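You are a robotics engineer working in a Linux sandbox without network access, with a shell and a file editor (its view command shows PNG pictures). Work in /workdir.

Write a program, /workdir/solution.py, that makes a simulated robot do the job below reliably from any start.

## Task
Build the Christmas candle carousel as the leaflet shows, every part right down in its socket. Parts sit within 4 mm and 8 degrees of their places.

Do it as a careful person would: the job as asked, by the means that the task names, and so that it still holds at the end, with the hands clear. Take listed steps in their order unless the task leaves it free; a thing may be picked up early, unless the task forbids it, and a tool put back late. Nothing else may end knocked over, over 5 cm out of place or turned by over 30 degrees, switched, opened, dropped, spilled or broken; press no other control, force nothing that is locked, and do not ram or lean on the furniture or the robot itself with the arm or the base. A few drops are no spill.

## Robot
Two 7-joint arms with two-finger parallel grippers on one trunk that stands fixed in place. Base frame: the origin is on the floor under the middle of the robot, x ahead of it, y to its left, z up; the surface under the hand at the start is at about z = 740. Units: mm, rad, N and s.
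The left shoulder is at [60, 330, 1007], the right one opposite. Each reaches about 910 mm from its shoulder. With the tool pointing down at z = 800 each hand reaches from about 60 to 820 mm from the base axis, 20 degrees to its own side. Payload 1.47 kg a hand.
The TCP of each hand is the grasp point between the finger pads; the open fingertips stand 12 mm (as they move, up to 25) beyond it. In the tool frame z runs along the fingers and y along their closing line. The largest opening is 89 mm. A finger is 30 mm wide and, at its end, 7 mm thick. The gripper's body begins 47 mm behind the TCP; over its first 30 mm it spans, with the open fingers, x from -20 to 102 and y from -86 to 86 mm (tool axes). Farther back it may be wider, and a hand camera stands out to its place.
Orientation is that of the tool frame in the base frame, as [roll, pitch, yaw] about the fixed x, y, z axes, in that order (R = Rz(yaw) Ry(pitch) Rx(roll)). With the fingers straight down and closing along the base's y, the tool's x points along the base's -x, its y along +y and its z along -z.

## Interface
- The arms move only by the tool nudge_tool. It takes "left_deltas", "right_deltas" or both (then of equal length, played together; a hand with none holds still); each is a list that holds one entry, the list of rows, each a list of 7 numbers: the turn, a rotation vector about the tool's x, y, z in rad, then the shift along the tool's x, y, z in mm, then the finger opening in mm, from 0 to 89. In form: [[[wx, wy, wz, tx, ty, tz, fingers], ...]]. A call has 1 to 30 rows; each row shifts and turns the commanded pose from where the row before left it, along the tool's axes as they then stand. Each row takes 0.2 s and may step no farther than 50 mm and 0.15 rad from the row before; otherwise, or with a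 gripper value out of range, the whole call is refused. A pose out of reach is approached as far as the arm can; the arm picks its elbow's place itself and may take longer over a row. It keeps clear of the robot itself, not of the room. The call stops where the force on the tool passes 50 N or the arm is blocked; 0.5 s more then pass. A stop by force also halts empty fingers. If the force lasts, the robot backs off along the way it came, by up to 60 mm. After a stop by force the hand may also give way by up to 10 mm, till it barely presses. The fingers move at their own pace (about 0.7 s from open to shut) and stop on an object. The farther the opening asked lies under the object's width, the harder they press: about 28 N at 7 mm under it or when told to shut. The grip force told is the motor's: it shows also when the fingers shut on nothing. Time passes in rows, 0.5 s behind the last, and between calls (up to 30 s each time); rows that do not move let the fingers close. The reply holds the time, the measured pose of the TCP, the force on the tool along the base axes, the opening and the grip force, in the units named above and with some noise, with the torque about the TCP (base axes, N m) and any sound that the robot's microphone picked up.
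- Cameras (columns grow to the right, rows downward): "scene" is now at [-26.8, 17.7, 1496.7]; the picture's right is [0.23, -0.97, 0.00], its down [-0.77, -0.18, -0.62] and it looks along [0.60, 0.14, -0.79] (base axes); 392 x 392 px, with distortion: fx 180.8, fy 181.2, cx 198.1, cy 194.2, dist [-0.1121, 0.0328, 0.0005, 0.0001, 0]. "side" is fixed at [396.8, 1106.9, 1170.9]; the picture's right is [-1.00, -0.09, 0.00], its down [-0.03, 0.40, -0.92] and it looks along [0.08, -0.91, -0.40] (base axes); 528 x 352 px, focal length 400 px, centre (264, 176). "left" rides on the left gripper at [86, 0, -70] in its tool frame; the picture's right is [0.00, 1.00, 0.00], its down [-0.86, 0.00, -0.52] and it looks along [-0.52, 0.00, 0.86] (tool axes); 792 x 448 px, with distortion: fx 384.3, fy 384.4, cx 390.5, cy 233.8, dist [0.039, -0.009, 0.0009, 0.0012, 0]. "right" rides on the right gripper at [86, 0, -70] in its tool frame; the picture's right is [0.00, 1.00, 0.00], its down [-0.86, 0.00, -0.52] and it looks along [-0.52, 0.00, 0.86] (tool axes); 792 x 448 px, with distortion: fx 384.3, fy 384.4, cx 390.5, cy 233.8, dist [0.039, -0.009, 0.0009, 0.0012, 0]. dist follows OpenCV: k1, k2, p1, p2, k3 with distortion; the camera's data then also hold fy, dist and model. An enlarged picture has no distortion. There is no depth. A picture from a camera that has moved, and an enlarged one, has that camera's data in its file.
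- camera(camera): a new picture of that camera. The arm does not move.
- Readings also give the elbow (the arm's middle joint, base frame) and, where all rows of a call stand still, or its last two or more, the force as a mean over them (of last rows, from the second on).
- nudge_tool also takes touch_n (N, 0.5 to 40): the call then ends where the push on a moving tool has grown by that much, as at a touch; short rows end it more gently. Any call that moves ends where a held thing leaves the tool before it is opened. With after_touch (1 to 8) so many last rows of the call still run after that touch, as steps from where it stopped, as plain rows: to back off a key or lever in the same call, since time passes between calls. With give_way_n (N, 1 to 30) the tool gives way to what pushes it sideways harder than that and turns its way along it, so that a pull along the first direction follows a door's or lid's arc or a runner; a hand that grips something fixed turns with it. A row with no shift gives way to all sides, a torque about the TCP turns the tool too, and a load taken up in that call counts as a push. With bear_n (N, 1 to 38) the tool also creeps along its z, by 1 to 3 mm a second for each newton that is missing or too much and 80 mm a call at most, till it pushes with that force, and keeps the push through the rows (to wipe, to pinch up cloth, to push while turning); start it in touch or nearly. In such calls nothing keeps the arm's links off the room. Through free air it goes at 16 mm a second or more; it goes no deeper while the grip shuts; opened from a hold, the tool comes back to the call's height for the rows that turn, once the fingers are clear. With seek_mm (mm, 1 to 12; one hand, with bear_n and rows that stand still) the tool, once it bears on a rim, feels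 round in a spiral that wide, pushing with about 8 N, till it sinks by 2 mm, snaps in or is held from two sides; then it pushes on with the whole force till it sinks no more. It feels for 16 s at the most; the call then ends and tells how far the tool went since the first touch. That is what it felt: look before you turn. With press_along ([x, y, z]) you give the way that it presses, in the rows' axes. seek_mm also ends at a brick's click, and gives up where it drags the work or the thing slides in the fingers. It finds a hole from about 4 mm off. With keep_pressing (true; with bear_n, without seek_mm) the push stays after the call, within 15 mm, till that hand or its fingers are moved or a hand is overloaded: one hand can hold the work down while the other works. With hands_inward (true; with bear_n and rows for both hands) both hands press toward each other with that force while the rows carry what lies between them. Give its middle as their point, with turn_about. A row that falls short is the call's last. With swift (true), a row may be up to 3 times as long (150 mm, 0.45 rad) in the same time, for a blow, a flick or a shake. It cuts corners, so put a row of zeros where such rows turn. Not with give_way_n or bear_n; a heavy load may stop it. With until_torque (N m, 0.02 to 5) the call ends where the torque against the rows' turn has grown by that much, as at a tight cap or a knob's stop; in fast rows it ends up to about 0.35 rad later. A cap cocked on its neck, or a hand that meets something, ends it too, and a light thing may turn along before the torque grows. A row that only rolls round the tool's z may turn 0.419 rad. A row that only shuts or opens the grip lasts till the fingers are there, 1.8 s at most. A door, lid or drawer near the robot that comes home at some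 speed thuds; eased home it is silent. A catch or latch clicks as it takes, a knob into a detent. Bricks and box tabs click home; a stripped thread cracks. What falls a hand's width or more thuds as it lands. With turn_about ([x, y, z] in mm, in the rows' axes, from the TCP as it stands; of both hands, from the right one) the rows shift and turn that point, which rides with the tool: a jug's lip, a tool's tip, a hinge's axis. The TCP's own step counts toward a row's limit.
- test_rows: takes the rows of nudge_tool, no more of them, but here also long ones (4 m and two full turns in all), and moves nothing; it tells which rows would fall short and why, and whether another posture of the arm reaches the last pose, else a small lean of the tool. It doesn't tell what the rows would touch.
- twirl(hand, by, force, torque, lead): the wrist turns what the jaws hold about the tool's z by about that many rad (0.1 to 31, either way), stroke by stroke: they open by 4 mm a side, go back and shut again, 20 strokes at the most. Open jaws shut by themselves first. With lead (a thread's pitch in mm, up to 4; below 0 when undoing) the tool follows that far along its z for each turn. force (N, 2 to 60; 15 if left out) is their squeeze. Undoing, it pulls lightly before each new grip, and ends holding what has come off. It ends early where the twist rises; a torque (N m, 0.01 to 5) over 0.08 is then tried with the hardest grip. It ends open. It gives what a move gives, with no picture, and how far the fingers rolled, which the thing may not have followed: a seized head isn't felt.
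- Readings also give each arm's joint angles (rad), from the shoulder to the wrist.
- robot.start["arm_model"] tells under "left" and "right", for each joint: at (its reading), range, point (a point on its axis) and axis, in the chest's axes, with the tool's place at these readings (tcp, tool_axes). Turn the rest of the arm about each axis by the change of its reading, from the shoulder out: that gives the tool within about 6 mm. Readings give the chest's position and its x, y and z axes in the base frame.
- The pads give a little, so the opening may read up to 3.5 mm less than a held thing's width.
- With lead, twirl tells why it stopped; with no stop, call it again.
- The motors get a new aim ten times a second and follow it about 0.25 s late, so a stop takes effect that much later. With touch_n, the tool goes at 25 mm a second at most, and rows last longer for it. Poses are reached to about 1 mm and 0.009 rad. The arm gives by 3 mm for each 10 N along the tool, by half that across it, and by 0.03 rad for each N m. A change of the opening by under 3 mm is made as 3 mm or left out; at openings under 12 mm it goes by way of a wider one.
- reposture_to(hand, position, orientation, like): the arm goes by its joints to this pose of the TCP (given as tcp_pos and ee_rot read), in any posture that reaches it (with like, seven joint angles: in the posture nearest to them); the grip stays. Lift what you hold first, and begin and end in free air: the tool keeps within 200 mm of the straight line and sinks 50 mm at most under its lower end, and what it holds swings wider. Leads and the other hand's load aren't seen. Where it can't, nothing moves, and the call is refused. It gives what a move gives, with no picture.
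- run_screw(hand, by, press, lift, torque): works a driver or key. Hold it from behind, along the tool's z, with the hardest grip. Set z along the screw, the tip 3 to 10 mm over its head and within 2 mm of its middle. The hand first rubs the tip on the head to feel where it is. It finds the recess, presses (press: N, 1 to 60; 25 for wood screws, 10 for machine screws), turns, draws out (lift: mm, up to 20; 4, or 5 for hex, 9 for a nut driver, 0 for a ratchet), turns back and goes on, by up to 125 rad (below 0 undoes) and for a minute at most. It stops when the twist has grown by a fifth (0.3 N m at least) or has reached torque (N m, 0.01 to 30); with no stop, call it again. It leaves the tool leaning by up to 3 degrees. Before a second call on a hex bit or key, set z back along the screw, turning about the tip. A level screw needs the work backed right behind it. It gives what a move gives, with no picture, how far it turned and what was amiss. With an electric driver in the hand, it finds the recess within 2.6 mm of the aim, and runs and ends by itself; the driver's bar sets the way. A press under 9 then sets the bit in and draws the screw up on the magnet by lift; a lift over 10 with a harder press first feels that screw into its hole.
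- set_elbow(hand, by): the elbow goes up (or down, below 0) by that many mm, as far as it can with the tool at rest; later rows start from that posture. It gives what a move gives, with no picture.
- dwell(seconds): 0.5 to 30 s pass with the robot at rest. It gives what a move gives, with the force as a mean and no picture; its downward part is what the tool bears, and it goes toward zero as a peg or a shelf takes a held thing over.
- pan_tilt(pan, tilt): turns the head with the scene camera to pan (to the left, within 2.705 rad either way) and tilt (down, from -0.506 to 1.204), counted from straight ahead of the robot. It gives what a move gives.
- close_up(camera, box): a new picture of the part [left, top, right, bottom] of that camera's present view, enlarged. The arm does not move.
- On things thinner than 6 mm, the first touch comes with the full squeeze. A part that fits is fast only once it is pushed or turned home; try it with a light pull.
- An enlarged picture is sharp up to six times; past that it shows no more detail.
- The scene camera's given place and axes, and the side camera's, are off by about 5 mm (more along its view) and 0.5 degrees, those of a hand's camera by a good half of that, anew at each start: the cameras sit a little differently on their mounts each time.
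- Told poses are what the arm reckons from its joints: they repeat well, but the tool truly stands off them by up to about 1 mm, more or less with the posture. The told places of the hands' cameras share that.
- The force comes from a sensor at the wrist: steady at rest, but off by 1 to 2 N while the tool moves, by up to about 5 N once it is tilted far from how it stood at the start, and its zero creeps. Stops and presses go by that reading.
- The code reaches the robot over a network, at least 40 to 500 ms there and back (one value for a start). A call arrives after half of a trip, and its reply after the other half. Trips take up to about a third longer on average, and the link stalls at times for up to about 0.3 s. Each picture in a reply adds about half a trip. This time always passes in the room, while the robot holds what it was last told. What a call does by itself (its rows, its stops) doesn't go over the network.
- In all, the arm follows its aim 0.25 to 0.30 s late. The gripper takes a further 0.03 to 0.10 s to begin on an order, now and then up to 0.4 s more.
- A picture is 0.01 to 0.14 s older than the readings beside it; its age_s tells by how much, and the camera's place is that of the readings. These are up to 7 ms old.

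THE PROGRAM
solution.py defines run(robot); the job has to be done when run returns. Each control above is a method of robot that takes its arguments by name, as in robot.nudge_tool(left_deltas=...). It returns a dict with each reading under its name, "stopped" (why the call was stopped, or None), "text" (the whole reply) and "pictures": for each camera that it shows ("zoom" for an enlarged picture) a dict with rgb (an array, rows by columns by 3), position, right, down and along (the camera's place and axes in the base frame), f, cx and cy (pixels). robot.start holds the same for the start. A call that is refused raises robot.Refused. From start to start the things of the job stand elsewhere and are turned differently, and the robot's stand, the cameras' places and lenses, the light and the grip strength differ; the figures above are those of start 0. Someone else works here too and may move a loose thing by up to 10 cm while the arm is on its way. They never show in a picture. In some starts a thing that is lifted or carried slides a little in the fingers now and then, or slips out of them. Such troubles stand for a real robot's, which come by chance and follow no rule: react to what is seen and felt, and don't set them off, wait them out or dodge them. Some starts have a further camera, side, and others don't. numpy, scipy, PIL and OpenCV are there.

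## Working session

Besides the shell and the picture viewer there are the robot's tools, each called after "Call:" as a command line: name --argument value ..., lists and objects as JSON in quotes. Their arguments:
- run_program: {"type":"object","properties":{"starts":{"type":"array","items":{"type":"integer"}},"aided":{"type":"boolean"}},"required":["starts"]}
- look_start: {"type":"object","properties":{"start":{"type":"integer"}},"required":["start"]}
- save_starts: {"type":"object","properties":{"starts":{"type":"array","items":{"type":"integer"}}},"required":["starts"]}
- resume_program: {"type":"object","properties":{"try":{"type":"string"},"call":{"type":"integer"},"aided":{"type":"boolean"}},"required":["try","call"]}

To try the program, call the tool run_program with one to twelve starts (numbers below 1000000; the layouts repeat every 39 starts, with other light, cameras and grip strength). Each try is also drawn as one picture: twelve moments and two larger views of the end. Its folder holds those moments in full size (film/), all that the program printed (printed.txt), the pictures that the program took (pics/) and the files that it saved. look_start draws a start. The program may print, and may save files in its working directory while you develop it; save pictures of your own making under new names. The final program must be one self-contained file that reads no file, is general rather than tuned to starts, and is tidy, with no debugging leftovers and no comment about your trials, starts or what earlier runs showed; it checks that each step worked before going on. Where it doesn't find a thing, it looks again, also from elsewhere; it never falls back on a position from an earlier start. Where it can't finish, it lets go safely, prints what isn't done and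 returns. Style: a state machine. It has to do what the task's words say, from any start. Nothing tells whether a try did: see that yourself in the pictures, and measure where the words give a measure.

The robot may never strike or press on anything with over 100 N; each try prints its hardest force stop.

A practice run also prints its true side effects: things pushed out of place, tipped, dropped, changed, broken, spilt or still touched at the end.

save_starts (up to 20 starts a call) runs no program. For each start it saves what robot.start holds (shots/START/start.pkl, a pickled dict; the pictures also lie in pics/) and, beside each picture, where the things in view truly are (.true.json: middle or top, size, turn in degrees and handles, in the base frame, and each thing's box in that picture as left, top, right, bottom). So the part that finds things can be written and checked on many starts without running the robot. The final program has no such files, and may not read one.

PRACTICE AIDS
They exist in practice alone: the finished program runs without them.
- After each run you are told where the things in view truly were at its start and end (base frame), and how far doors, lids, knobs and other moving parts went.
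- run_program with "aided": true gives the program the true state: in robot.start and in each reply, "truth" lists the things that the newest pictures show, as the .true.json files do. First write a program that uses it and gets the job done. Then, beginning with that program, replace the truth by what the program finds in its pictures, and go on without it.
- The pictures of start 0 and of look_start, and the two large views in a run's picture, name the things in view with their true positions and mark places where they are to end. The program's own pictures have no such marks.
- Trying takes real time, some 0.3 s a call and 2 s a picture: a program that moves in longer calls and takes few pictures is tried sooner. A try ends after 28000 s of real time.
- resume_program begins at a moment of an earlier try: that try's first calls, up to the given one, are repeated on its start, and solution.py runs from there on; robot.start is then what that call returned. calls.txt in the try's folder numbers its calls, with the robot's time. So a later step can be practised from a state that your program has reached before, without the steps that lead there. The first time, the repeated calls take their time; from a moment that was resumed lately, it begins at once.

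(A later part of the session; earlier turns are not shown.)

```bash
cd /workdir && cat src/f_plan.py
```

```text
# ---------------------------------------------------------------- keeping clear

# The gripper's palm, body, plug, camera bracket and camera, on the side of positive y.
HAND_BOXES = [((-20, 20), (0, 52), (-75, -47)), ((-38, 38), (0, 54), (-150, -75)), ((-56, -30), (0, 18), (-123, -81)),
              ((38, 90), (0, 9), (-125, -88)), ((74, 114), (0, 24), (-102, -64))]
FAR = 30.0
TALLEST = 260.0


def hand_boxes(gap):
    return np.array(finger_boxes(gap)[:5] + HAND_BOXES, np.float32)


def hand_corners(gap):
    corners = np.array([corner for box in hand_boxes(gap) for corner in itertools.product(*box)])
    return np.vstack([corners, corners * [1, -1, 1]])


def carried(poses, points):
    """The points as they lie at each of the poses."""
    return points @ poses[:, :3, :3].transpose(0, 2, 1) + poses[:, None, :3, 3]


def within(points, low, high):
    return np.logical_and.reduce([(points[:, d] > low[d]) & (points[:, d] < high[d]) for d in range(3)])


def hand_distance(poses, gap, cloud):
    """How near the hand comes to a cloud of points at each pose, up to FAR."""
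    boxes, corners = hand_boxes(gap), carried(poses, hand_corners(gap))
    low, high = boxes[..., 0], boxes[..., 1]
    cloud = cloud[within(cloud, corners.min((0, 1)) - FAR, corners.max((0, 1)) + FAR)]
    out = np.full(len(poses), FAR)
    for k, pose in enumerate(poses):
        local = ((cloud - pose[:3, 3]) @ pose[:3, :3]).astype(np.float32)
        local[:, 1] = np.abs(local[:, 1])
        local = local[within(local, low.min(0) - FAR, high.max(0) + FAR)]
        if len(local):
            squares = sum(np.maximum(np.maximum(low[:, d, None] - local[:, d], local[:, d] - high[:, d, None]), 0) ** 2
                          for d in range(3))
            out[k] = min(FAR, np.sqrt(squares.min()))
    return out


def arm_spheres(kinematics, q):
    """Centres and radii of spheres that enclose the arm and its hand; the first two are at the shoulder."""
    R, p, points, axes = kinematics.forward(q)
    shoulder, elbow, wrist = points[:, 1], points[:, 3], points[:, 5]
    forearm = axes[:, 4] * np.sign(np.sum(axes[:, 4] * (wrist - elbow), 1))[:, None]
    spheres = [(shoulder, 100), (shoulder - 150 * Z, 80), ((shoulder + elbow) / 2, 95), (elbow, 100)]
    spheres += [(wrist - d * forearm, 58) for d in (0, 60, 120, 180, 240)]
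    spheres += [(wrist + d * axes[:, 5], 50) for d in (-45, 45)]
    spheres += [(p - d * R[:, :, 2], 46) for d in (175, 225, 265)]
    spheres += [(p + R @ at, radius) for at, radius in (((0, 0, -90), 90), ((90, 0, -85), 40), ((0, 0, -10), 60))]
    return np.stack([centre for centre, _ in spheres], 1), np.array([radius for _, radius in spheres])


class Obstacles:
    """What one arm has to keep clear of: the things on the table, the table, walls behind it and the other arm."""

    def __init__(self, scene, arm, *without):
        self.arm = arm
        self.cloud = scene.cloud(*without)
        self.level = TABLE_Z if scene.things else TABLE_Z + TALLEST
        self.tree = cKDTree(self.cloud)
        across = np.array([-np.inf, np.inf]) if scene.table is None else scene.table[:, 1]
        self.walls = (across.min() - 100, across.max() + 100)
        other = arm.other
        centres, self.other_radii = arm_spheres(other.kinematics, np.array([other.joints if other.parked is None
                                                                           else other.parked]))
        self.other = centres[0]

    def room(self, q):
        """The room round the arm's links in each posture."""
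        centres, radii = arm_spheres(self.arm.kinematics, q)
        apart = np.linalg.norm(centres[:, :, None] - self.other, axis=3) - radii[:, None] - self.other_radii
        own = np.linalg.norm(centres[:, 9:, None] - centres[:, None, :2], axis=3) - radii[9:, None] - radii[:2]
        walls = np.minimum(centres[..., 1] - self.walls[0], self.walls[1] - centres[..., 1]) - radii
        links = centres[:, 2:-3]
        things = np.minimum(self.tree.query(links, distance_upper_bound=100 + FAR)[0], links[..., 2] - self.level)
        return np.minimum.reduce([apart.min((1, 2)) - 20, own.min((1, 2)), walls.min(1), (things - radii[2:-3]).min(1)])

    def hand(self, poses, gap):
        return hand_distance(poses, gap, self.cloud)

    def load(self, poses, points):
        """The room round points that ride with the tool."""
        world = carried(poses, points)
        return np.minimum(self.tree.query(world, distance_upper_bound=FAR)[0], world[..., 2] - TABLE_Z).min(1)


def height_over_table(poses, gap):
    return carried(poses, hand_corners(gap))[..., 2].min(1) - TABLE_Z


# ---------------------------------------------------------------- ways through the air

class Way:
    """Plans a way from one posture to another, as low and short as is safe, on straight lines of the joints."""

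    def __init__(self, obstacles, start, goal, gap, load=None):
        self.obstacles, self.kinematics, self.gap, self.load = obstacles, obstacles.arm.kinematics, gap, load
        self.ends = np.array([start, goal])
        self.probes = np.array([(0, 0, 25), (110, 0, -70)] + ([] if load is None else [load[load[:, 2].argmax()]]))
        self.end_room, self.end_trace = self.room(self.ends), self.trace(self.ends)
        self.margin = 22

    def trace(self, q):
        return carried(self.kinematics.poses(q), self.probes)

    def room(self, q):
        obstacles, poses = self.obstacles, self.kinematics.poses(q)
        amounts = [obstacles.room(q), obstacles.hand(poses, self.gap),
                   height_over_table(poses, self.gap) + TABLE_Z - obstacles.level]
        if self.load is not None:
            amounts.append(obstacles.load(poses, self.load))
        return np.minimum.reduce(amounts)

    def is_free(self, a, b):
        """Whether the way keeps its margin; near the ends it may be as tight as they are."""
        length = np.linalg.norm(np.diff(self.trace(np.linspace(a, b, 9)), axis=0), axis=2).sum(0).max()
        q = np.linspace(a, b, int(length / 12) + 3)
        for part in (q[2::5], q):
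            away = np.linalg.norm(self.trace(part)[:, None] - self.end_trace, axis=3).max(2)
            needed = np.min(np.minimum(0.75 * self.end_room, self.end_room) - 0.5 + away * self.margin / 180, axis=1)
            if np.any(self.room(part) < np.minimum(needed, self.margin)):
                return False
        return True

    def moved(self, q, shifts):
        """The postures that the arm freely gets to from this one by shifting the tool, each with its shift."""
        pose = self.kinematics.poses(q[None])[0]
        found, reached = self.kinematics.solve([shifted(pose, by) for by in shifts], np.tile(q, (len(shifts), 1)))
        return [(found[k], shifts[k]) for k in np.nonzero(reached)[0] if self.is_free(q, found[k])]

    def exits(self, q):
        pose = self.kinematics.poses(q[None])[0]
        inward = unit((self.kinematics.shoulder - pose[:3, 3]) * [1, 1, 0])
        shifts = [up * Z + side for up in (0, 45, 90, 140, 200, 270, 340) if pose[2, 3] + up < 1200 or up == 0
                  for side in (0 * Z, -70 * pose[:3, 2], 60 * inward, 150 * inward)]
        return [(q, 0 * Z)] + self.moved(q, shifts[1:])

    def over(self):
        """A way up from the start, across, and down to the goal."""
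        start, goal = self.ends
        if self.is_free(start, goal):
            return [goal]
        pairs = sorted(itertools.product(self.exits(start), self.exits(goal)),
                       key=lambda pair: np.hypot(norm(pair[0][1]), norm(pair[1][1])))
        return next(([a, b, goal] for (a, _), (b, _) in pairs[:200] if self.is_free(a, b)), None)

    def around(self):
        """A way that is felt out from both ends in random steps, for a hand that is hemmed in."""
        random = np.random.default_rng(0)
        trees = [[[q]] for q in self.ends]
        for k in range(160):
            tree = trees[k % 2]
            path = tree[random.integers(len(tree))]
            tree += [path + [q] for q, _ in self.moved(path[-1], random.normal((0, 0, 40), 55, (2, 3)))]
            out, back = (max(paths[-4:], key=lambda path: self.trace(path[-1][None])[0, 0, 2]) for paths in trees)
            if self.is_free(out[-1], back[-1]):
                return out[1:] + back[::-1]
        return None

    def plan(self):
        """The postures to go through, or None."""
        if self.end_room[1] < 0:
            return None
        way = self.over()
        self.margin = 10
        return way or self.over() or self.around()


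# ---------------------------------------------------------------- grips

class Grip:
    """Where the tool stands in a part's axes, how wide the part is there, and how poor a hold that is."""

    def __init__(self, pose, width, opening, cost):
        self.pose, self.width, self.opening, self.cost = pose, width, opening, cost


# For each kind: the points to pinch, the camera's azimuths there, the widest that the pads may meet,
# and how much wider the fingers open.
PINCHES = {
    BASE: ([(0, 0, 34)], [0], 16.5, 14),
    TURNTABLE: ([(0, 0, z) for z in (167, 130, 90)], [0], 5, 16),
    TREE: ([(0, 0, z) for z in (15, 22, 28)], [0], 27.5, 10),
    POST: ([(0, 0, z) for z in (113, 67)], [0], 16.5, 12),
    CROSS: ([(*(33 * heading(PI / 4))[:2], 6)], [PI / 4, -3 * PI / 4], 16.5, 12),
    CANDLE: ([(0, 0, z) for z in (56, 45)], [0], 14.5, 11),
    HUB: ([(0, 0, 10)], [0], 56.5, 14),
    VANE: ([(x, 0, 6) for x in (11, 6)], [PI, 0], 8.2, 8)}
LIFT = 45.0
LEANS = (-75, -60, -45, -30, -20, -10, 0, 10, 20, 30, 45, 60, 75, 90)


@functools.lru_cache(maxsize=None)
def grips_of(kind):
    """The sound grips on a kind of part, best first."""
    pinches, azimuths, widest, extra = PINCHES[kind]
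    points = kind.mesh.surface(2 if kind is BASE else 1)[0]
    coarse = kind.mesh.surface(3)[0]
    found = []
    for pinch, azimuth, lean, depth in itertools.product(pinches, azimuths, LEANS, (17, 12, 8, 5, 3, 1.5, 0, -3)):
        R = tool_axes(azimuth, np.radians(lean))
        tip = fingertip(widest) - 1.6
        pose = frame(pinch - R[:, 2] * (tip - depth), R)
        x, y, z = apply(inv(pose), points).T
        inset = np.minimum.reduce([14.3 - np.abs(x), tip - z, z - tip + 35])
        between = (inset > 0) & (np.abs(y) < widest / 2 + extra / 2)
        width = 2 * np.abs(y[between]).max(initial=0)
        touch = between & (np.abs(y) > width / 2 - 0.3)
        nearby = (inset > -2) & (np.abs(y) < widest / 2 + extra / 2)
        if (0.8 * widest < width < widest and inset[touch].max() > 2.5 and 2 * np.abs(y[nearby]).max() < width + 0.4
                and hand_distance(pose[None], width + extra, coarse)[0] > 3.4):
            cost = 4 / inset[touch].max() + 8 / (np.hypot(np.ptp(x[touch]), np.ptp(z[touch])) + 3)
            cost += (lean / 40) ** 2 + 0.3 * pinches.index(pinch) + (kind is VANE) * 1.5 * azimuths.index(azimuth)
            found.append(Grip(pose, width, width + extra, cost))
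    kept = []
    for grip in sorted(found, key=lambda grip: grip.cost):
        if all(np.abs((grip.pose - other.pose) * [20, 20, 20, 1]).max() > 1.4 for other in kept):
            kept.append(grip)
    return kept


def makeshift_grips(kind):
    """Grips that do for a short carry: a vane's neck may also be pinched by its edges."""
    grips = list(grips_of(kind))
    for grip, roll in itertools.product(grips_of(kind), np.radians([-15, 15, 30, 45]) if kind is VANE else ()):
        width = 7.9 * np.cos(roll) + 11.65 * abs(np.sin(roll))
        grips.append(Grip(turned(grip.pose, X * roll, 6 * Z), width, width + 8, grip.cost + 1 + 2 * abs(roll)))
    return sorted(grips, key=lambda grip: grip.cost)


def equivalents(kind, pose):
    """The poses that a hand cannot tell from this one."""
    if kind is VANE:
        return [pose]
    if kind is CROSS:
        return [pose @ flat(0, 0, 0, k * PI / 2) for k in range(4)]
    if pose[2, 2] < 0.99:
        pose = pose @ flat(0, 0, 0, bearing_of(pose[2, :3]))
    flips = [np.eye(4), frame((0, 0, 134), rot(Y * PI))] if kind is POST and abs(pose[2, 2]) < 0.9 else [np.eye(4)]
    return [pose @ flip @ flat(0, 0, 0, k * PI / 12) for flip in flips for k in range(24)]


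def upward(tool):
    """The direction in the plane between the fingers that is nearest to straight up."""
    across = tool[..., :3, 1]
    return unit(Z - across * across[..., 2:])


class Stance:
    """A tool pose at a part, and the pose and posture from which the hand comes down to it.

    index tells which of the part's poses it is for.
    """

    def __init__(self, index, part, tool, hover, posture, cost):
        self.index, self.part, self.tool, self.hover, self.posture, self.cost = index, part, tool, hover, posture, cost


def stances(obstacles, parts, grip, rise, penalties=0.0, margin=2.5, best_only=True):
    """The ways to have this grip on a part in these poses, coming from rise mm above, best first."""
    arm = obstacles.arm
    kinematics = arm.kinematics
    tools = np.array(parts) @ grip.pose
    low = np.minimum(height_over_table(tools, grip.width), height_over_table(tools, grip.opening))
    wrist = np.linalg.norm(tools[:, :3, 3] - 247 * tools[:, :3, 2] - kinematics.shoulder, axis=1)
    k = np.nonzero((low > margin / 2) & (wrist < 740 - 2 * margin) & (tools[:, 2, 2] < -0.15))[0]
    if len(k):
        k = k[obstacles.hand(tools[k], grip.opening) > margin]
    if len(k) == 0:
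        return []
    hovers = tools[k].copy()
    hovers[:, :3, 3] += rise * upward(hovers)
    q, reached = kinematics.solve(tools[k])
    above, reached_above = kinematics.solve(hovers, q, rounds=10)
    mishaps = sum(np.abs((tools - pose) * [60, 60, 60, 1]).max((1, 2)) < 20 for pose in arm.mishaps)
    cost = np.maximum(kinematics.strain(q), kinematics.strain(above))
    cost += (1.5 / np.maximum(low, 1) + 3 * mishaps + penalties)[k]
    found = []
    for j in sorted(np.nonzero(reached & reached_above)[0], key=lambda j: cost[j]):
        if best_only and found and cost[j] + 0.2 > found[0].cost:
            break
        line = np.linspace(tools[k[j]], hovers[j], int(rise / 12) + 2)
        room = min(obstacles.hand(line, grip.opening).min(), obstacles.room(np.array([q[j], above[j]])).min())
        if room > margin:
            found.append(Stance(k[j], parts[k[j]], tools[k[j]], hovers[j], above[j], cost[j] + 8 / room - 8 / FAR))
            found.sort(key=lambda stance: stance.cost)
    return found


class Transfer:
    def __init__(self, thing, arm, grip, pick, place):
        self.thing, self.arm, self.grip, self.pick, self.place = thing, arm, grip, pick, place
        self.cost = grip.cost + pick.cost + place.cost


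def plan_transfer(scene, arms, thing, grips, goals, rise, penalties=0.0):
    """The best way for one hand to take a thing and put it in one of the goal poses, or None."""
    best = None
    sources = equivalents(thing.kind, thing.pose)
    obstacles = {arm: Obstacles(scene, arm, thing) for arm in arms}
    for grip, arm in itertools.product(grips, arms):
        if best and best.cost < 1.5 * grip.cost + 0.5 * (best.cost - best.grip.cost) - 0.5 * best.grip.cost:
            break
        for pick in stances(obstacles[arm], sources, grip, LIFT)[:1]:
            for place in stances(obstacles[arm], goals, grip, rise, penalties)[:1]:
                best = min(filter(None, [best, Transfer(thing, arm, grip, pick, place)]), key=lambda t: t.cost)
    return best


def free_spots(scene, thing, radius):
    """A grid of places on the table, and the room round a circle of this radius at each."""
    low, high = scene.table.min(0), scene.table.max(0)
    grid = np.array(list(itertools.product(np.arange(low[0], high[0], 12), np.arange(low[1], high[1], 12))))
    room = cKDTree(scene.cloud(thing)[:, :2]).query(grid)[0]
    return grid, np.minimum(room, [scene.on_table(spot) + 15 for spot in grid]) - radius


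def distances(arms, spots):
    return [np.linalg.norm(spots - arm.kinematics.shoulder[:2], axis=1) for arm in arms]


def table_poses(scene, arms, thing, rest):
    """Free poses just over the table for a thing that rests so, twelve turns at each place."""
    middle = apply(rest, thing.kind.mesh.middle) * [1, 1, 0]
    grid, room = free_spots(scene, thing, np.linalg.norm((apply(rest, thing.kind.mesh.V) - middle)[:, :2], axis=1).max())
    far = distances(arms, grid)
    merit = np.minimum(room, 45) - 0.25 * sum(np.maximum(0, d - 560) + np.maximum(0, 420 - d) for d in far)
    merit[room < 8] = -np.inf
    spots = []
    while len(spots) < 6 and merit.max() > -np.inf:
        spots.append(grid[merit.argmax()])
        merit[np.linalg.norm(grid - spots[-1], axis=1) < 90] = -np.inf
    return [flat(*spot, TABLE_Z, k * PI / 6) @ frame(-middle) @ rest for spot in spots for k in range(12)]


def plan_relay(scene, arms, thing, goals, rise):
    """Free poses on the table from which a hand could go on to the goals, and the cost of going on."""
    kind = thing.kind
    rest = kind.rests[0][0]
    poses = table_poses(scene, arms, thing, rest)
    costs = np.full(len(poses), np.inf)
    for arm in arms if poses else ():
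        obstacles, useful = Obstacles(scene, arm, thing), 0
        for grip in grips_of(kind):
            for place in stances(obstacles, goals, grip, rise)[:1]:
                picks = stances(obstacles, poses, grip, LIFT, best_only=False)
                useful += bool(picks)
                for pick in picks:
                    costs[pick.index] = min(costs[pick.index], grip.cost + pick.cost + place.cost)
            if useful == 3:
                break
    if kind.period == 0 and rest[2, 2] > 0.999 or kind in (HUB, TURNTABLE):
        costs = np.repeat(costs.reshape(-1, 12).min(1), 12)
    return [shifted(pose, 2 * Z) for pose, cost in zip(poses, costs) if cost < np.inf], costs[costs < np.inf]


def better_base_poses(scene, arms):
    """Poses of the base that both hands would reach clearly better than where it stands, or none."""
    base = scene.one(BASE)
    grid, room = free_spots(scene, base, 100)
    spots = np.vstack([base.pose[:2, 3], grid[room > 12]])
    left, right = distances(arms, spots)
    cost = np.maximum(0, np.minimum(left, right) - 580) / 10 + np.maximum(0, left - 590) / 25
    cost += np.clip((right - 600) / 30, 0, 2.5) + np.maximum(0, 450 - np.minimum(left, right)) / 20
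    cost[1:] += 1.5 + 25 / room[room > 12] + np.linalg.norm(spots[1:] - spots[0], axis=1) / 50
    best = cost.argmin()
    if best == 0:
        return []
    nearer = arms[int(right[best] < left[best])].kinematics.shoulder
    return [flat(*spots[best], TABLE_Z, bearing_of(spots[best] - nearer[:2]) + PI / 4 + k * PI / 2) for k in range(4)]
```

```bash
cd /workdir && cat src/g_work.py
```

```text
# ---------------------------------------------------------------- moving and looking

PARKING = {'left': (330, 420, 1130), 'right': (330, -420, 1130)}
# Where each hand's camera looks over the table from: x, y, azimuth and downward pitch in degrees.
OUTLOOKS = {
    'left': [(430, 470, 0, 90), (720, 450, 0, 90), (560, 480, 100, 80), (580, 170, -90, 90), (560, 170, 0, 70)],
    'right': [(430, -330, 0, 90), (740, -300, 0, 90), (560, -380, -100, 80), (600, -60, 90, 90), (560, -60, 0, 70)]}
JOINT_STRIDE = (0.8, 0.8, 0.8, 0.8, 1.0, 1.0, 2.2)
IN_HAND = (0.02, 0.03, 0.02, 1.0, 0.5, 1.5)
SLID = (0.03, 0.1, 0.03, 1.5, 0.5, 5.0)


def glide(arm, *poses, **options):
    """A move that has to arrive."""
    stopped = arm.move(*poses, **options)
    if not stopped and 1.5 < arm.off(poses[-1])[0] < 15:
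        arm.aim = frame(arm.pose[:3, 3], arm.aim[:3, :3])
        stopped = arm.move(poses[-1])
    if stopped or arm.off(poses[-1])[0] > 4:
        raise Trouble(f'the {arm.side} hand did not arrive: {stopped or "out of reach"}')


def travel(scene, arm, pose, posture, opening=None):
    """Takes a hand through the air to a pose, once the other arm is out of the way."""
    if arm.other.parked is not None:
        park(scene, arm.other)
    load = apply(arm.hold, arm.held.kind.mesh.surface(6)[0]) if arm.held else None
    way = Way(Obstacles(scene, arm, arm.held), arm.joints, posture, max(arm.gap, opening or 0), load).plan()
    if way is None:
        raise NoWay(f'there is no free way for the {arm.side} hand')
    if opening and abs(opening - arm.opening) > 1:
        arm.grip(opening, still=1)
    for a, b in zip([arm.joints] + way, way):
        count = int(np.ceil(np.max(np.abs(b - a) / JOINT_STRIDE) - 0.001))
        for q in np.linspace(a, b, count + 1)[1:]:
            stride(arm, pose if np.allclose(q, posture) else arm.kinematics.poses(q[None])[0], q)
    if arm.off(pose)[0] > 2.5:
        glide(arm, pose)
    note('   travel', arm.side, len(way), np.abs(arm.joints - posture).max().round(2), np.round(arm.off(pose), 3))  # DBG


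def stride(arm, pose, posture):
    """One stretch of a way: by the joints, or else by the tool along the same track."""
    try:
        stopped = arm.reposture(pose, posture)
    except arm.robot.Refused as e:  # DBG
        note('   refused', str(e)[:200])  # DBG
        glide(arm, *arm.kinematics.poses(np.linspace(arm.joints, posture, 12))[1:-1], pose)  # DBG
    except arm.robot.Refused:
        glide(arm, *arm.kinematics.poses(np.linspace(arm.joints, posture, 12))[1:-1], pose)
    else:
        np.abs(arm.joints - posture).max() > 0.15 and note('   posture', (arm.joints - posture).round(2))  # DBG
        if stopped:
            raise Trouble(f'the {arm.side} hand was stopped: {stopped}')


def park(scene, arm):
    """Takes an arm out of the other's way, and leaves it with its elbow up."""
    pose = frame(PARKING[arm.side], tool_axes(0))
    if arm.off(pose)[0] > 10 or arm.parked is None:
        travel(scene, arm, pose, arm.kinematics.solve([pose])[0][0], None if arm.held else 14)
        arm.parked = arm.joints


def look_over_table(scene, arms, variant):
    """Views from high over the table; each variant looks from other places."""
    views = []
    aside = min(variant, 1) * 70 * heading(2.4 * variant)
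    for arm in arms:
        for x, y, azimuth, pitch in OUTLOOKS[arm.side]:
            R = tool_axes(np.radians(azimuth) + 0.6 * np.sin(2 * variant), np.radians(pitch - 59))
            pose = frame((x, y, 1180) + aside - R @ arm.mount[:3, 3], R)
            postures, reached = arm.kinematics.solve([pose])
            try:
                if reached[0]:
                    travel(scene, arm, pose, postures[0], None if arm.held else 14)
                    views.append(arm.photo(load=[arm.held.body] if arm.held else []))
                    arm.camera.note_green(views[-1].rgb)
            except NoWay:
                continue
    return views


def calibrate(scene, views):
    """Corrects the cameras by the large things in the first views, and finds the table."""
    chart = Chart(views)
    landmarks = [(kind.mesh, chart.matches(kind.mesh, *kind.rests[0], kind.period, 1)[0][1])
                 for kind in (BASE, CROSS, HUB, VANE_RACK)]
    adjust_cameras(landmarks, views)
    scene.table = Chart(views).table()


def check_surroundings(scene, view, *known):
    """Raises Trouble if the view shows that a thing is no longer where it was."""
    for thing in scene.things:
        if thing not in known and not thing.holder and thing.kind is not LEAFLET:
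            alike, amount = likeness(*thing.body, [view], scene.bodies(thing))
            amount > 0.03 and alike < 0.7 and note('   around', thing, round(alike, 2), round(amount, 2))  # DBG
            if amount > 0.12 and alike < 0.25:
                raise Trouble(f'the {thing} has been moved')


def look_closely(scene, arm, thing):
    """A view of a thing under the hand, and a second from a step back if the fingers may hide some of it."""
    views = [arm.photo()]
    if thing.kind is VANE or thing.pose[2, 2] < 0.95:
        back = shifted(arm.aim, 50 * unit(np.cross(arm.aim[:3, 1], Z)))
        (posture,), (reached,) = arm.kinematics.solve([back], [arm.joints])
        way = Way(Obstacles(scene, arm), arm.joints, posture, arm.gap)
        if reached and way.end_room[1] > 12 and way.is_free(*way.ends):
            glide(arm, back)
            views.append(arm.photo())
    return views


def find_again(scene, thing, views, reach):
    """Measures a thing in close views, or raises Trouble if it is not there."""
    others = scene.bodies(thing)
    if reach > 3:
        fit, alike = locate(thing.kind, thing.pose, views, others, thing.spread, reach, thing.pivot)
    else:
        fit = fit_pose(*thing.body, views, thing.spread, reach, others, thing.pivot)
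        alike = likeness(thing.kind.mesh, fit.pose, views, others)[0]
    note('   found', thing, (fit.pose - thing.pose)[:3, 3].round(2), np.degrees(rotvec(fit.pose[:3, :3] @ thing.pose[:3, :3].T)).round(1), 'z', fit.pose[2, 3].round(2), round(fit.share, 2), round(alike, 2), fit.points)  # DBG
    if min(fit.share, alike) < (0.4 if thing.holder or thing.kind is BASE else 0.6):
        raise Trouble(f'the {thing} is not where it was')
    scene.move(thing, fit.pose)


def fit_hold(view, mesh, hold, others):
    """Finds a held part in the picture, even after it has slid down or swung between the fingers."""
    across = view.tool[:3, 1]
    level = unit(np.cross(across, Z))
    axes = np.transpose([level, across, np.cross(level, across)])
    pinch, expected = apply(inv(hold), (0, 0, 15)), view.tool @ hold
    fit = fit_pose(mesh, expected, [view], IN_HAND, 1.5, others, pinch, axes=axes)
    if fit.crosswise > 0.75:
        return fit
    starts = [turned(expected, across * a, apply(expected, pinch)) for a in np.arange(-0.4, 0.41, 0.1)]
    starts = [slide_to_edges(view, mesh, pose, (0, 0, 0, 1, 1, 5), 12, others) for pose in starts]
    fits = [fit_pose(mesh, pose, [view], SLID, 3, others, pinch, axes=axes) for pose in starts]

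    def merit(fit):
        return fit.crosswise + fit.share - 0.01 * np.linalg.norm(apply(fit.pose, mesh.V) - apply(expected, mesh.V), axis=1).mean()

    slid = max(fits, key=merit)
    note('   slid?', round(fit.share, 2), round(fit.crosswise, 2), round(slid.share, 2), round(slid.crosswise, 2), (apply(slid.pose, pinch) - apply(fit.pose, pinch)).round(1))  # DBG
    return slid if merit(slid) > merit(fit) + 0.2 else fit


def measure_hold(scene, arm):
    thing = arm.held
    view = arm.photo(thing.points())
    fit = fit_hold(view, thing.kind.mesh, arm.hold, scene.bodies(thing))
    hold = inv(view.tool) @ fit.pose
    note('   hold', (hold - arm.hold)[:3, 3].round(2), np.degrees(rotvec(hold[:3, :3] @ arm.hold[:3, :3].T)).round(1), round(fit.share, 2), round(fit.crosswise, 2), round(likeness(thing.kind.mesh, fit.pose, [view], scene.bodies(thing))[0], 2), fit.points)  # DBG
    if fit.share < 0.4:
        raise Trouble(f'the {thing.kind.name} is not to be seen in the hand')
    arm.hold, thing.pose = hold, fit.pose


# ---------------------------------------------------------------- drawing parts out and fitting them in

def draw_from_rack(arm, rack, empty):
    """Leans the part toward the rack's middle as it is drawn, or the rack may jam on it and come along."""
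    start, foot = arm.aim, arm.held.pose[:3, 3]
    offset = apply(inv(rack.pose), foot)
    inward = rack.pose[:3, :3] @ (-np.sign(offset) * (np.abs(offset) > 8) * [1, 1, 0])
    pivot = np.r_[foot[:2], TABLE_Z + 14]
    for lean in (0.02, 0.04, 0.06, 0.0):
        leaning = turned(start, lean * np.cross(Z, inward), pivot)
        glide(arm, leaning, shifted(leaning, 19 * Z), step=3)
        weight = arm.weight() - empty
        note('   drawn', lean, round(weight, 2))  # DBG
        if weight < (0.55 if rack.kind is VANE_RACK else 0.8):
            return
        arm.move(leaning, start, step=3, touch_n=4)
    arm.held = None
    raise Trouble(f'the {rack.kind.name} comes along')


def line_up(scene, arm, holder, seat, depth, by_sight):
    """Brings the held part's tip just over the mouth of a seat, given in the holder's axes."""
    thing = arm.held
    tip, tolerance = (-depth * Z, 0.3) if thing.kind is VANE else (0 * Z, 0.4)
    over = seat @ frame((depth + 3) * Z)
    for _ in range(3):
        arm.settle(nearest_fit(thing.kind, holder.pose @ over, thing.pose) @ inv(arm.hold), apply(arm.hold, tip), tolerance)
        if not by_sight:
            return
        find_again(scene, holder, [arm.photo(holder.points())], 1.5)
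        miss = apply(inv(holder.pose @ over) @ thing.pose, tip) - tip
        note('   miss', miss.round(2))  # DBG
        if norm(miss[:2]) < 1.5 * tolerance:
            return


def enter(scene, arm, holder, seat, depth, bottom=True):
    """Lowers the held part into a seat, down to its bottom if it has one; on the rim it feels for the hole."""
    thing = arm.held

    def height():
        return (inv(holder.pose @ seat) @ thing.pose)[2, 3]

    for attempt in range(3):
        line_up(scene, arm, holder, seat, depth, bottom)
        axis = (holder.pose @ seat)[:3, 2]
        stopped = arm.shift(-axis * (height() + 4 * bottom), step=1.5, touch_n=4)
        note('   in', attempt, (inv(holder.pose @ seat) @ thing.pose)[:3, 3].round(2), arm.force, stopped)  # DBG
        if height() > 1.5:
            stopped = arm.shift(-axis * (height() + 6 * bottom), step=1.2, touch_n=9)
            note('   press', (inv(holder.pose @ seat) @ thing.pose)[:3, 3].round(2), arm.force, stopped)  # DBG
        if height() > 3 and bottom:
            arm.photo()  # DBG
            stopped = arm.seek(-axis, 10, 4)
            note('   seek', (inv(holder.pose @ seat) @ thing.pose)[:3, 3].round(2), arm.force, stopped)  # DBG
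        if height() < 3:
            return
        arm.shift(axis * (depth + 20 - height()), step=5)
        measure_hold(scene, arm)
        find_again(scene, holder, [arm.photo()], 8)
    raise Trouble(f'the {thing.kind.name} does not find its seat')


def thread_cross(scene, arm):
    """Threads the cross on the shaft, which leans in its bearing, and brings it over the posts."""
    base, turntable, seats = scene.one(BASE), scene.one(TURNTABLE), SEATS[CROSS]
    hover, views = arm.aim, []
    for side in (-30, 30):
        glide(arm, hover @ frame(side * Y))
        views.append(arm.photo())
    find_again(scene, turntable, views, 8)
    square_with_base = bearing_of((inv(turntable.pose) @ base.pose)[:3, 0])
    enter(scene, arm, turntable, flat(0, 0, SHAFT_TOP - 15, square_with_base), 15, bottom=False)
    over = nearest_fit(CROSS, base.pose @ seats.poses[0] @ frame((seats.depth + 8) * Z), arm.held.pose)
    stopped = arm.move(over @ inv(arm.hold), step=4, touch_n=6)
    note('   centre', arm.force, stopped)  # DBG
    scene.move(turntable, turned(turntable.pose, swing(turntable.pose[:3, 2], Z), turntable.pose[:3, 3]))
```

```bash
cd /workdir && cat src/h_job.py
```

```text
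# ---------------------------------------------------------------- the job

class State(enum.Enum):
    START = enum.auto()
    SURVEY = enum.auto()
    CHOOSE = enum.auto()
    PICK = enum.auto()
    CARRY = enum.auto()
    INSERT = enum.auto()
    SET_DOWN = enum.auto()
    RELEASE = enum.auto()
    RECOVER = enum.auto()
    INSPECT = enum.auto()
    GIVE_UP = enum.auto()
    REPORT = enum.auto()
    DONE = enum.auto()


def hover_height(kind):
    """How far over its seat a part is brought before it is lined up; the cross has the shaft to clear."""
    return 80.0 if kind is CROSS else SEATS[kind].depth + 25.0


class Job:
    """The state machine: each state is a method that returns the next state."""

    PATIENCE = 9
    GOOD_ENOUGH = 7.0

    def __init__(self, robot):
        readings = dict(robot.start)
        self.refused = robot.Refused
        self.arms = [Arm(robot, side, readings) for side in PARKING]
        self.arms[0].other, self.arms[1].other = self.arms[::-1]
        self.scene = Scene()
        self.plan = None
        self.relay = False
        self.seat = None
        self.built = 0
        self.setbacks = 0
        self.carries = 0

    def step(self, state):
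        try:
            return getattr(self, state.name.lower())()
        except (Trouble, self.refused) as trouble:
            print(f'{state.name}: {trouble}')
            self.setbacks += 1
            if state in (State.PICK, State.CARRY, State.INSERT, State.SET_DOWN):
                self.plan.arm.mishaps.append((self.plan.pick if state is State.PICK else self.plan.place).tool)
            if state is State.GIVE_UP:
                return State.REPORT
            if self.setbacks >= self.PATIENCE:
                return State.GIVE_UP
            if isinstance(trouble, NoWay) and state in (State.PICK, State.CARRY, State.SET_DOWN):
                return State.CHOOSE if state is State.PICK else state
            return State.RECOVER

    def start(self):
        for arm in self.arms:
            glide(arm, shifted(arm.pose, Z * max(0, 1080 - arm.pose[2, 3])))
        for arm in self.arms:
            park(self.scene, arm)
        return State.SURVEY

    def look_again(self):
        scene = self.scene
        views = look_over_table(scene, self.arms, max(0, self.setbacks - 1))
        if len(views) < 4:
            raise Trouble('the table cannot be looked over')
        if scene.table is None:
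            calibrate(scene, views)
        scene.review(views, *[arm.held for arm in self.arms])
        scene.search(views)
        note('   scene', *[f'{t}{"*" if t.holder else ""};' for t in scene.things])  # DBG

    def survey(self):
        self.look_again()
        lacking = [kind.name for kind in self.scene.missing() if kind is BASE or kind in SEATS]
        if BASE.name in lacking or lacking and self.setbacks < 2:
            raise Trouble(f'not found: {", ".join(lacking)}')
        if any(arm.held for arm in self.arms):
            return State.SET_DOWN if self.relay or self.carries > 1 else State.CARRY
        return State.CHOOSE

    def goals(self, kind):
        """The poses to which a part of this kind may go next, and the number of each one's seat."""
        seats = self.scene.free_seats(kind)
        if not seats:
            raise Trouble(f'there is no seat for a {kind.name}')
        if kind is not VANE:
            shoulders = np.array([arm.kinematics.shoulder for arm in self.arms])
            k = max(seats, key=lambda k: np.linalg.norm(seats[k][:3, 3] - shoulders, axis=1).min())
            seats = {k: seats[k]}
        return zip(*[(pose, k) for k, seat in seats.items() for pose in equivalents(kind, seat)])

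    def transfers(self, kind):
        """The moves that would bring the next step on, each with whether it ends on the table."""
        scene, arms = self.scene, self.arms
        base = scene.one(BASE)
        if not scene.riders(base):
            for pose in better_base_poses(scene, arms)[:1]:
                yield plan_transfer(scene, arms, base, grips_of(BASE), equivalents(BASE, pose), LIFT), True
        goals, _ = self.goals(kind)
        for thing in scene.loose(kind):
            yield plan_transfer(scene, arms, thing, grips_of(kind), goals, hover_height(kind)), False
        for thing in scene.loose(kind):
            poses, costs = plan_relay(scene, arms, thing, goals, hover_height(kind))
            if poses:
                yield plan_transfer(scene, arms, thing, makeshift_grips(kind), poses, LIFT, costs), True

    def choose(self):
        wanting = self.scene.wanting()
        built = sum(kind.count - wanting.get(kind, 0) for kind in SEATS)
        if built > self.built:
            self.built, self.setbacks = built, 0
            for arm in self.arms:
                arm.mishaps = []
        if not wanting:
            return State.INSPECT
        kind, options = next(iter(wanting)), []
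        for plan, relay in self.transfers(kind):
            if plan:
                options.append((plan, relay))
                if plan.cost < self.GOOD_ENOUGH:
                    break
        if not options:
            raise Trouble(f'no hand can take a {kind.name} to its seat')
        self.plan, self.relay = min(options, key=lambda option: option[0].cost)
        return State.PICK

    def pick(self):
        scene, plan = self.scene, self.plan
        arm, thing, grip = plan.arm, plan.thing, plan.grip
        note('   plan', thing, arm.side, 'relay' * self.relay, 'lean', round(np.degrees(np.arctan2(grip.pose[2, 0], -grip.pose[2, 2]))), 'cost', round(plan.cost, 1))  # DBG
        if thing.kind.period == 0:
            thing.pose = plan.pick.part
        travel(scene, arm, plan.pick.hover, plan.pick.posture, grip.opening)
        views = look_closely(scene, arm, thing)
        find_again(scene, thing, views, 8)
        check_surroundings(scene, views[0], thing)
        tool = nearest_fit(thing.kind, thing.pose, plan.pick.part) @ grip.pose
        up = upward(tool)
        arm.settle(shifted(tool, up * (LIFT - 6)), tolerance=0.5)
        stopped = arm.shift(up * (up @ (tool - arm.pose)[:3, 3]), step=5, touch_n=6)
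        note('   down', (arm.pose - tool)[:3, 3].round(2), arm.force, stopped)  # DBG
        if stopped and arm.off(tool)[0] > 2.5:
            raise Trouble(f'the fingers met something over the {thing}')
        rack, empty = scene.rack_of(thing), arm.weight()
        arm.grip(max(0.0, grip.width - 8), still=3)
        note('   grip', arm.gap, round(grip.width, 1), arm.reading('grasp_force'), arm.force)  # DBG
        if not -4 < arm.gap - grip.width < 2.5:
            raise Trouble(f'the fingers did not shut on the {thing}')
        error = inv(arm.pose) @ tool
        centred = frame(error[:3, 3] * [1, 0, 1], rot(Y * rotvec(error[:3, :3])))
        arm.held, arm.hold, arm.width = thing, centred @ inv(tool) @ thing.pose, arm.gap
        lifted = shifted(arm.aim, up * LIFT)
        if rack:
            draw_from_rack(arm, rack, empty)
        glide(arm, lifted, step=8)
        note('   lifted', arm.gap, arm.force, round(-empty - arm.force[2], 1))  # DBG
        measure_hold(scene, arm)
        self.carries = 0
        return State.SET_DOWN if self.relay else State.CARRY

    def place_for(self, poses, rise):
        """The best way to bring the held part to one of these poses as it sits in the fingers, or None."""
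        arm, planned = self.plan.arm, self.plan.grip
        grip = Grip(inv(arm.hold), planned.width, planned.opening, 0)
        found = stances(Obstacles(self.scene, arm, arm.held), poses, grip, rise, margin=0.6) if poses else []
        return next(iter(found), None)

    def carry(self):
        arm = self.plan.arm
        self.carries += 1
        goals, numbers = self.goals(arm.held.kind)
        place = self.place_for(goals, hover_height(arm.held.kind))
        if place is None:
            self.setbacks += 1
            return State.SET_DOWN
        self.plan.place, self.seat = place, numbers[place.index]
        travel(self.scene, arm, place.hover, place.posture)
        return State.INSERT

    def insert(self):
        scene, arm = self.scene, self.plan.arm
        thing, seats = arm.held, SEATS[arm.held.kind]
        holder = scene.one(seats.holder)
        measure_hold(scene, arm)
        view = arm.photo()
        find_again(scene, holder, [view], 8)
        check_surroundings(scene, view, thing, holder)
        if thing.kind is CROSS:
            thread_cross(scene, arm)
        enter(scene, arm, holder, seats.poses[self.seat], seats.depth)
        return State.RELEASE

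    def resting_poses(self):
        """Lists of poses in which the held part may be left on the table, the most useful first."""
        plan, kind = self.plan, self.plan.thing.kind
        if self.relay:
            yield [nearest_fit(kind, plan.place.part, plan.place.tool @ plan.arm.hold)]
        for rest in [rest for rest, _ in kind.rests] + [kind.resting(plan.thing.pose[:3, :3])]:
            for spin in equivalents(kind, rest) if kind.period == 0 and rest[2, 2] < 0.9 else [rest]:
                yield table_poses(self.scene, self.arms, plan.thing, spin)

    def set_down(self):
        scene, plan = self.scene, self.plan
        arm, thing = plan.arm, plan.thing
        place = next(filter(None, (self.place_for(poses, LIFT) for poses in self.resting_poses())), None)
        if place is None:
            raise Trouble(f'there is no place to set the {thing.kind.name} down')
        self.relay, plan.place = True, place
        travel(scene, arm, place.hover, place.posture)
        glide(arm, shifted(place.tool, 10 * Z))
        stopped = arm.move(shifted(place.tool, -5 * Z), step=2, touch_n=3)
        note('   down', (arm.pose - place.tool)[:3, 3].round(2), arm.force, stopped)  # DBG
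        return State.RELEASE

    def release(self):
        scene, plan = self.scene, self.plan
        arm, thing = plan.arm, plan.thing
        arm.held = None
        arm.grip(plan.grip.opening)
        rise = LIFT if self.relay else max(hover_height(thing.kind), 35)
        glide(arm, shifted(arm.aim, rise * upward(arm.aim)), step=10)
        if self.relay:
            find_again(scene, thing, look_closely(scene, arm, thing), 8)
            return State.CHOOSE
        view = arm.photo()
        thing.holder = scene.one(SEATS[thing.kind].holder)
        thing.pose = nearest_fit(thing.kind, thing.holder.pose @ SEATS[thing.kind].poses[self.seat], thing.pose)
        find_again(scene, thing.holder, [view], 6)
        find_again(scene, thing, [view], 6)
        scene.assign(thing)
        seat = scene.one(SEATS[thing.kind].holder).pose @ SEATS[thing.kind].poses[self.seat]  # DBG
        error = inv(nearest_fit(thing.kind, seat, thing.pose)) @ thing.pose  # DBG
        note('   seated', thing.kind.name, thing.seat, error[:3, 3].round(2), np.degrees(rotvec(error[:3, :3])).round(1))  # DBG
        if thing.seat is None:
            raise Trouble(f'the {thing} does not sit right')
        return State.CHOOSE

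    def recover(self):
        """Frees the hand that was at work, keeping a part that it holds, before everything is looked at anew."""
        for arm in self.arms:
            if arm.pose[2, 3] < 1040:
                arm.aim = arm.pose
                if not arm.held:
                    arm.grip(max(arm.gap, self.plan.grip.opening if self.plan else 0))
                arm.shift(LIFT * upward(arm.aim), step=8, touch_n=10)
        return State.SURVEY

    def inspect(self):
        self.look_again()
        if self.scene.wanting():
            self.setbacks += 1
            return State.CHOOSE if self.setbacks < self.PATIENCE and self.scene.one(BASE) else State.GIVE_UP
        for arm in self.arms:
            park(self.scene, arm)
        return State.REPORT

    def give_up(self):
        if any(arm.held for arm in self.arms):
            self.relay = False
            self.set_down()
            self.plan.arm.held = None
        self.recover()
        for arm in self.arms:
            park(self.scene, arm)
        return State.REPORT

    def report(self):
        wanting = ', '.join(f'{count} x {kind.name}' for kind, count in self.scene.wanting().items())
        print(f'Not done, still to be built in: {wanting}' if wanting else 'The carousel is built.')
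        return State.DONE


def run(robot):
    job, state = Job(robot), State.START
    while state is not State.DONE:
        checkpoint(job, state)  # DBG
        state = job.step(state)
```

```bash
cd /workdir && cat build.py devrun.py rp.py hv.py mv.py ov.py zv.py nv.sh ed.py lg.py; ls runs | tail -30
```

```text
"""build.py final | dev [RUNDIR CALL[:STATE]] [-x extra.py] [-s 'stop expr']"""
import glob,sys,pickle,base64
a=sys.argv[1:]
def opt(k):
    if k in a: i=a.index(k); v=a[i+1]; del a[i:i+2]; return v
extra,stop=opt('-x'),opt('-s')
s=''.join(open(f).read() for f in sorted(glob.glob('src/*.py')))
if a[0]=='final': s=''.join(l for l in s.splitlines(True) if not l.rstrip().endswith('# DBG'))
else:
    s+='\n\n'+open('devrun.py').read()
    if len(a)>1:
        pts=pickle.load(open(f'runs/{a[1]}/log.pkl','rb'))[2]; c,_,n=a[2].partition(':')
        p=[p for p in pts if p[0]==int(c) and p[1].startswith(n)][0]
        s+=f'\nRESUME={(p[0],p[1],base64.b64encode(p[2]).decode())!r}\n'; print('resume',p[:2])
    if stop: s+=f'\nSTOP=lambda job,state: {stop}\n'
    if extra: s+='\n'+open(extra).read()
open('solution.py','w').write(s); compile(s,'solution.py','exec'); print(len(s.splitlines()),'lines')
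import pickle,io,base64,zlib,time,traceback
DBG=1
np.set_printoptions(precision=2,suppress=True,linewidth=200)
NOTES=open('notes.txt','w'); _print=print
def note(*a): _print(*[x[:17] if isinstance(x,str) and x.startswith('stopped in') and 'as much as' in x else x for x in a],flush=True,file=NOTES)
def print(*a): note('!!',*a); _print(f'[{REC.calls}]',*[str(x)[:1500 if 'Traceback' in str(x) else 130] for x in a],flush=True)
KINDS_BY_NAME={k.name:k for k in Scene.KINDS}
class Recorder:
    def __init__(s,robot,calls=0): s.robot=robot; s.start=robot.start; s.Refused=robot.Refused; s.log=[]; s.calls=calls; s.points=[]; s.t0=time.time()
    def __getattr__(s,name):
        def call(**kw):
            try: r=getattr(s.robot,name)(**kw)
            except s.Refused as e: s.calls+=1; s.log.append((name,kw,str(e))); raise
            s.calls+=1; k=dict(r); k['pictures']={c:{**p,'rgb':cv2.imencode('.png',p['rgb'])[1]} for c,p in r.get('pictures',{}).items()}
            s.log.append((name,kw,k)); return r
        return call
def freeze(job):
    class P(pickle.Pickler):
        def persistent_id(s,o):
            if isinstance(o,Kind): return ('kind',o.name)
            if o is REC: return ('robot',)
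            if isinstance(o,State): return ('state',o.name)
            if isinstance(o,type) and globals().get(o.__name__) is o and o.__name__!='Rotation' and o.__name__!='cKDTree': return ('class',o.__name__)
            if isinstance(o,np.ndarray) and o.ndim==3 and o.dtype==np.uint8: return ('blank',o.shape)
    b=io.BytesIO(); P(b,2).dump(job); return zlib.compress(b.getvalue())
def thaw(data):
    class U(pickle.Unpickler):
        def persistent_load(s,p):
            return {'kind':lambda:KINDS_BY_NAME[p[1]],'robot':lambda:REC,'state':lambda:State[p[1]],'class':lambda:globals()[p[1]],'blank':lambda:np.zeros(p[1],np.uint8)}[p[0]]()
    return U(io.BytesIO(zlib.decompress(data))).load()
def checkpoint(job,state):
    note(f'[{REC.calls}] {state.name} t={job.arms[0].readings["time_s"]:.0f} real={time.time()-REC.t0:.0f}')
    REC.points.append((REC.calls,state.name,freeze(job)))
    if STOP and STOP(job,state): raise SystemExit
RESUME=None; STOP=None; _run=run
def run(robot):
    global REC
    REC=Recorder(robot,RESUME[0] if RESUME else 0); first=REC.calls
    try:
        if RESUME:
            job,state=thaw(base64.b64decode(RESUME[2])),State[RESUME[1]]
            for a in job.arms: a.__dict__.setdefault('mishaps',[])
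            while state is not State.DONE: checkpoint(job,state); state=job.step(state)
        else: _run(REC)
    except SystemExit: pass
    except Exception: print(traceback.format_exc())
    finally: pickle.dump((first,REC.log,REC.points,dict(robot.start)),open('log.pkl','wb'))
"""offline access to logged runs"""
from dev import *
import io,zlib
class Refused(Exception): pass
import __main__; __main__.Refused=Refused
KN={k.name:k for k in Scene.KINDS}
class Run:
    def __init__(s,*names):
        s.log={}; s.points=[]
        for n in names:
            first,log,pts,start=pickle.load(open(f'/workdir/runs/{n}/log.pkl','rb'))
            if first==0: s.start=start
            s.log={k:v for k,v in s.log.items() if k<=first}; s.log.update(enumerate(log,first+1)); s.points=[p for p in s.points if p[0]<first]+pts
    def job(s,call,name='',robot=None):
        p=[p for p in s.points if p[0]<=call and p[1].startswith(name)][-1]
        class U(pickle.Unpickler):
            def persistent_load(_,p): return {'kind':lambda:KN[p[1]],'robot':lambda:robot,'state':lambda:State[p[1]],'class':lambda:globals()[p[1]],'blank':lambda:np.zeros(p[1],np.uint8)}[p[0]]()
        j=U(io.BytesIO(zlib.decompress(p[2]))).load(); j.at=p[:2]; [a.__dict__.setdefault('mishaps',[]) for a in j.arms]; return j
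    def reply(s,c):
        r=dict(s.log[c][2]); r['pictures']={k:{**p,'rgb':cv2.imdecode(p['rgb'],1)} for k,p in r['pictures'].items()}; return r
    def shots(s,a=0,b=1e9): return [c for c in s.log if s.log[c][0]=='close_up' and a<=c<=b]
    def view(s,c,job=None):
        job=job or s.job(max(c,s.points[min(2,len(s.points)-1)][0])); side=s.log[c][1]['camera']; p=s.reply(c)['pictures']['zoom']
        k=c
        while isinstance(s.log[k][2],str) or side+'_tcp_pos' not in s.log[k][2]: k-=1
        r=s.log[k][2]; v=View(p,job.arms[side=='right'].camera,toolT(r,side),r[side+'_finger_gap']); v.side=side; v.call=c; return v
    def replay(s,call,name='',steps=1):
        run=s
        class Rb:
            Refused=KeyError; start=run.start if hasattr(run,'start') else None
            def __getattr__(r,n):
                def f(**kw):
                    r.c+=1
                    if r.c not in run.log or run.log[r.c][0]!=n: raise SystemExit(f'diverged at {r.c}: {n}')
                    return run.reply(r.c)
                return f
        rb=Rb(); j=s.job(call,name,rb); rb.c=j.at[0]; st=State[j.at[1]]
        try:
            for _ in range(steps): print(rb.c,st.name); st=j.step(st)
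        except SystemExit as e: print(e)
        return j,st
def up(im): return cv2.rotate(im,cv2.ROTATE_180)
if __name__=='__main__':
    R=Run(*sys.argv[1].split(',')); ims=[]
    for c in map(int,sys.argv[4:]):
        im=up(R.view(c).rgb[...,::-1]); cv2.putText(im,str(c),(5,18),0,0.55,(0,255,255),2); ims.append(im)
    show(ims,int(sys.argv[2]),float(sys.argv[3]))
"""hv.py cols scale RUN:call,call.. overlay of held part (as believed at next checkpoint) on in-hand pictures"""
from rp import *
ims=[]
for a in sys.argv[3:]:
    r,cs=a.split(':'); R=Run(*r.split('+'))
    for c in map(int,cs.split(',')):
        nxt=min(p[0] for p in R.points if p[0]>=c); j=R.job(nxt); v=R.view(c,j); arm=j.arms[v.side=='right']
        im=up(overlay(v,[(j.plan.thing.kind.mesh,v.tool@arm.hold)])); cv2.putText(im,f'{r[-8:]} {c}',(5,22),0,0.7,(0,255,255),2); ims.append(im)
show(ims,int(sys.argv[1]),float(sys.argv[2]))
"""mv.py cols scale RUN:call[,call] ... -> tmp/m.png (upright)"""
from rp import *
ims=[]
for a in sys.argv[3:]:
    r,cs=a.split(':'); R=Run(*r.split('+'))
    for c in map(int,cs.split(',')):
        im=up(R.view(c).rgb[...,::-1]); cv2.putText(im,f'{r[-8:]} {c}',(5,22),0,0.7,(0,255,255),2); ims.append(im)
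show(ims,int(sys.argv[1]),float(sys.argv[2]))
"""ov.py cols scale RUN:call,call.. overlay of the whole scene (next checkpoint) on pictures"""
from rp import *
ims=[]
for a in sys.argv[3:]:
    r,cs=a.split(':'); R=Run(*r.split('+'))
    for c in map(int,cs.split(',')):
        nxt=min(p[0] for p in R.points if p[0]>=c); j=R.job(nxt); v=R.view(c,j); arm=j.arms[v.side=='right']
        b=[(t.kind.mesh,v.tool@arm.hold if t is arm.held else t.pose) for t in j.scene.things if t.kind is not LEAFLET]
        im=up(overlay(v,b)); cv2.putText(im,f'{r[-8:]} {c}',(5,22),0,0.7,(0,255,255),2); ims.append(im)
show(ims,int(sys.argv[1]),float(sys.argv[2]))
"""zv.py cols RUN:a-b:x,y[,z] ... crops round a world point from the views between calls a and b (best n)"""
from rp import *
ims=[]
for a in sys.argv[3:]:
    r,cs,p=a.split(':'); R=Run(*r.split('+')); lo,hi=map(int,cs.split('-')); p=np.r_[list(map(float,p.split(','))),748][:3]
    vs=[R.view(c) for c in R.shots(lo,hi)]; vs=[v for v in vs if v.inside(v.project(p),30) and apply(inv(v.T),p)[2]>0]
    vs=sorted(vs,key=lambda v:-v.scale_at(p))[:int(sys.argv[2])]
    for v in vs:
        u=v.project(p); h=int(float(os.environ.get('H',75))*v.scale_at(p)); im=cv2.getRectSubPix(np.ascontiguousarray(v.rgb[...,::-1]),(2*h,2*h),tuple(map(float,u)))
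        im=up(cv2.resize(im,(380,380),interpolation=cv2.INTER_CUBIC)); cv2.putText(im,f'{r[-8:]} {v.call}',(5,22),0,0.7,(0,255,255),2); ims.append(im)
show(ims,int(sys.argv[1]),1)
#!/bin/bash
# nv.sh RUN a b : notes between calls a and b
awk -v a=$2 -v b=$3 '/^\[[0-9]+\]/{c=substr($1,2)+0} c>=a&&c<=b' runs/$1/notes.txt | grep -v -e travel -e settle -e ' miss ' -e 'found base' | cut -c1-${4:-150}
def sub(f,a,b):
    f='/workdir/src/'+f if '/' not in f and not f.startswith('dev') else f
    s=open(f).read(); assert s.count(a)==1,(f,a,s.count(a)); open(f,'w').write(s.replace(a,b))
def between(f,a,b,new):
    f='/workdir/src/'+f; s=open(f).read(); assert s.count(a)==1,(f,a,s.count(a)); i=s.index(a); j=s.index(b,i+len(a)) if b else len(s)
    open(f,'w').write(s[:i]+new+s[j:])
import pickle,sys,numpy as np
np.set_printoptions(precision=2,suppress=True,linewidth=200)
first,log,pts,start=pickle.load(open(f'runs/{sys.argv[1]}/log.pkl','rb'))
a,b=int(sys.argv[2]),int(sys.argv[3]); full=len(sys.argv)>4
for i,(n,kw,r) in enumerate(log,first+1):
    if a<=i<=b:
        h='right' if 'right_deltas' in kw or 'right' in (kw.get('hand'),kw.get('camera')) else 'left'
        o={k:(v if 'deltas' not in k else (len(v[0]),np.sum(v[0],0)[:6].round(2).tolist(),v[0][-1][6])) for k,v in kw.items()}
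        if isinstance(r,str): print(i,n,o,'REFUSED',r); continue
        print(i,n,str(o)[:170],'|',r.get(h+'_tcp_pos'),r.get(h+'_ee_rot'),'F',r.get(h+'_force'),r.get(h+'_ft_torque'),r.get(h+'_finger_gap'),r.get(h+'_grasp_force'),r['stopped'])
        if full: print('    ',[l for l in r['text'].split('\n') if not l.startswith(('left_','right_','chest','head','time'))])
017_start0
017_start31
017_start9
018_start31
019_start31
020_start31
021_start31
022_start31
023_start31
023_start9
024_start14
024_start15
024_start19
024_start2
024_start20
024_start34
024_start37
024_start8
025_start41
025_start45
025_start47
025_start48
025_start54
025_start56
025_start58
025_start59
025_start63
025_start70
025_start74
025_start76
```

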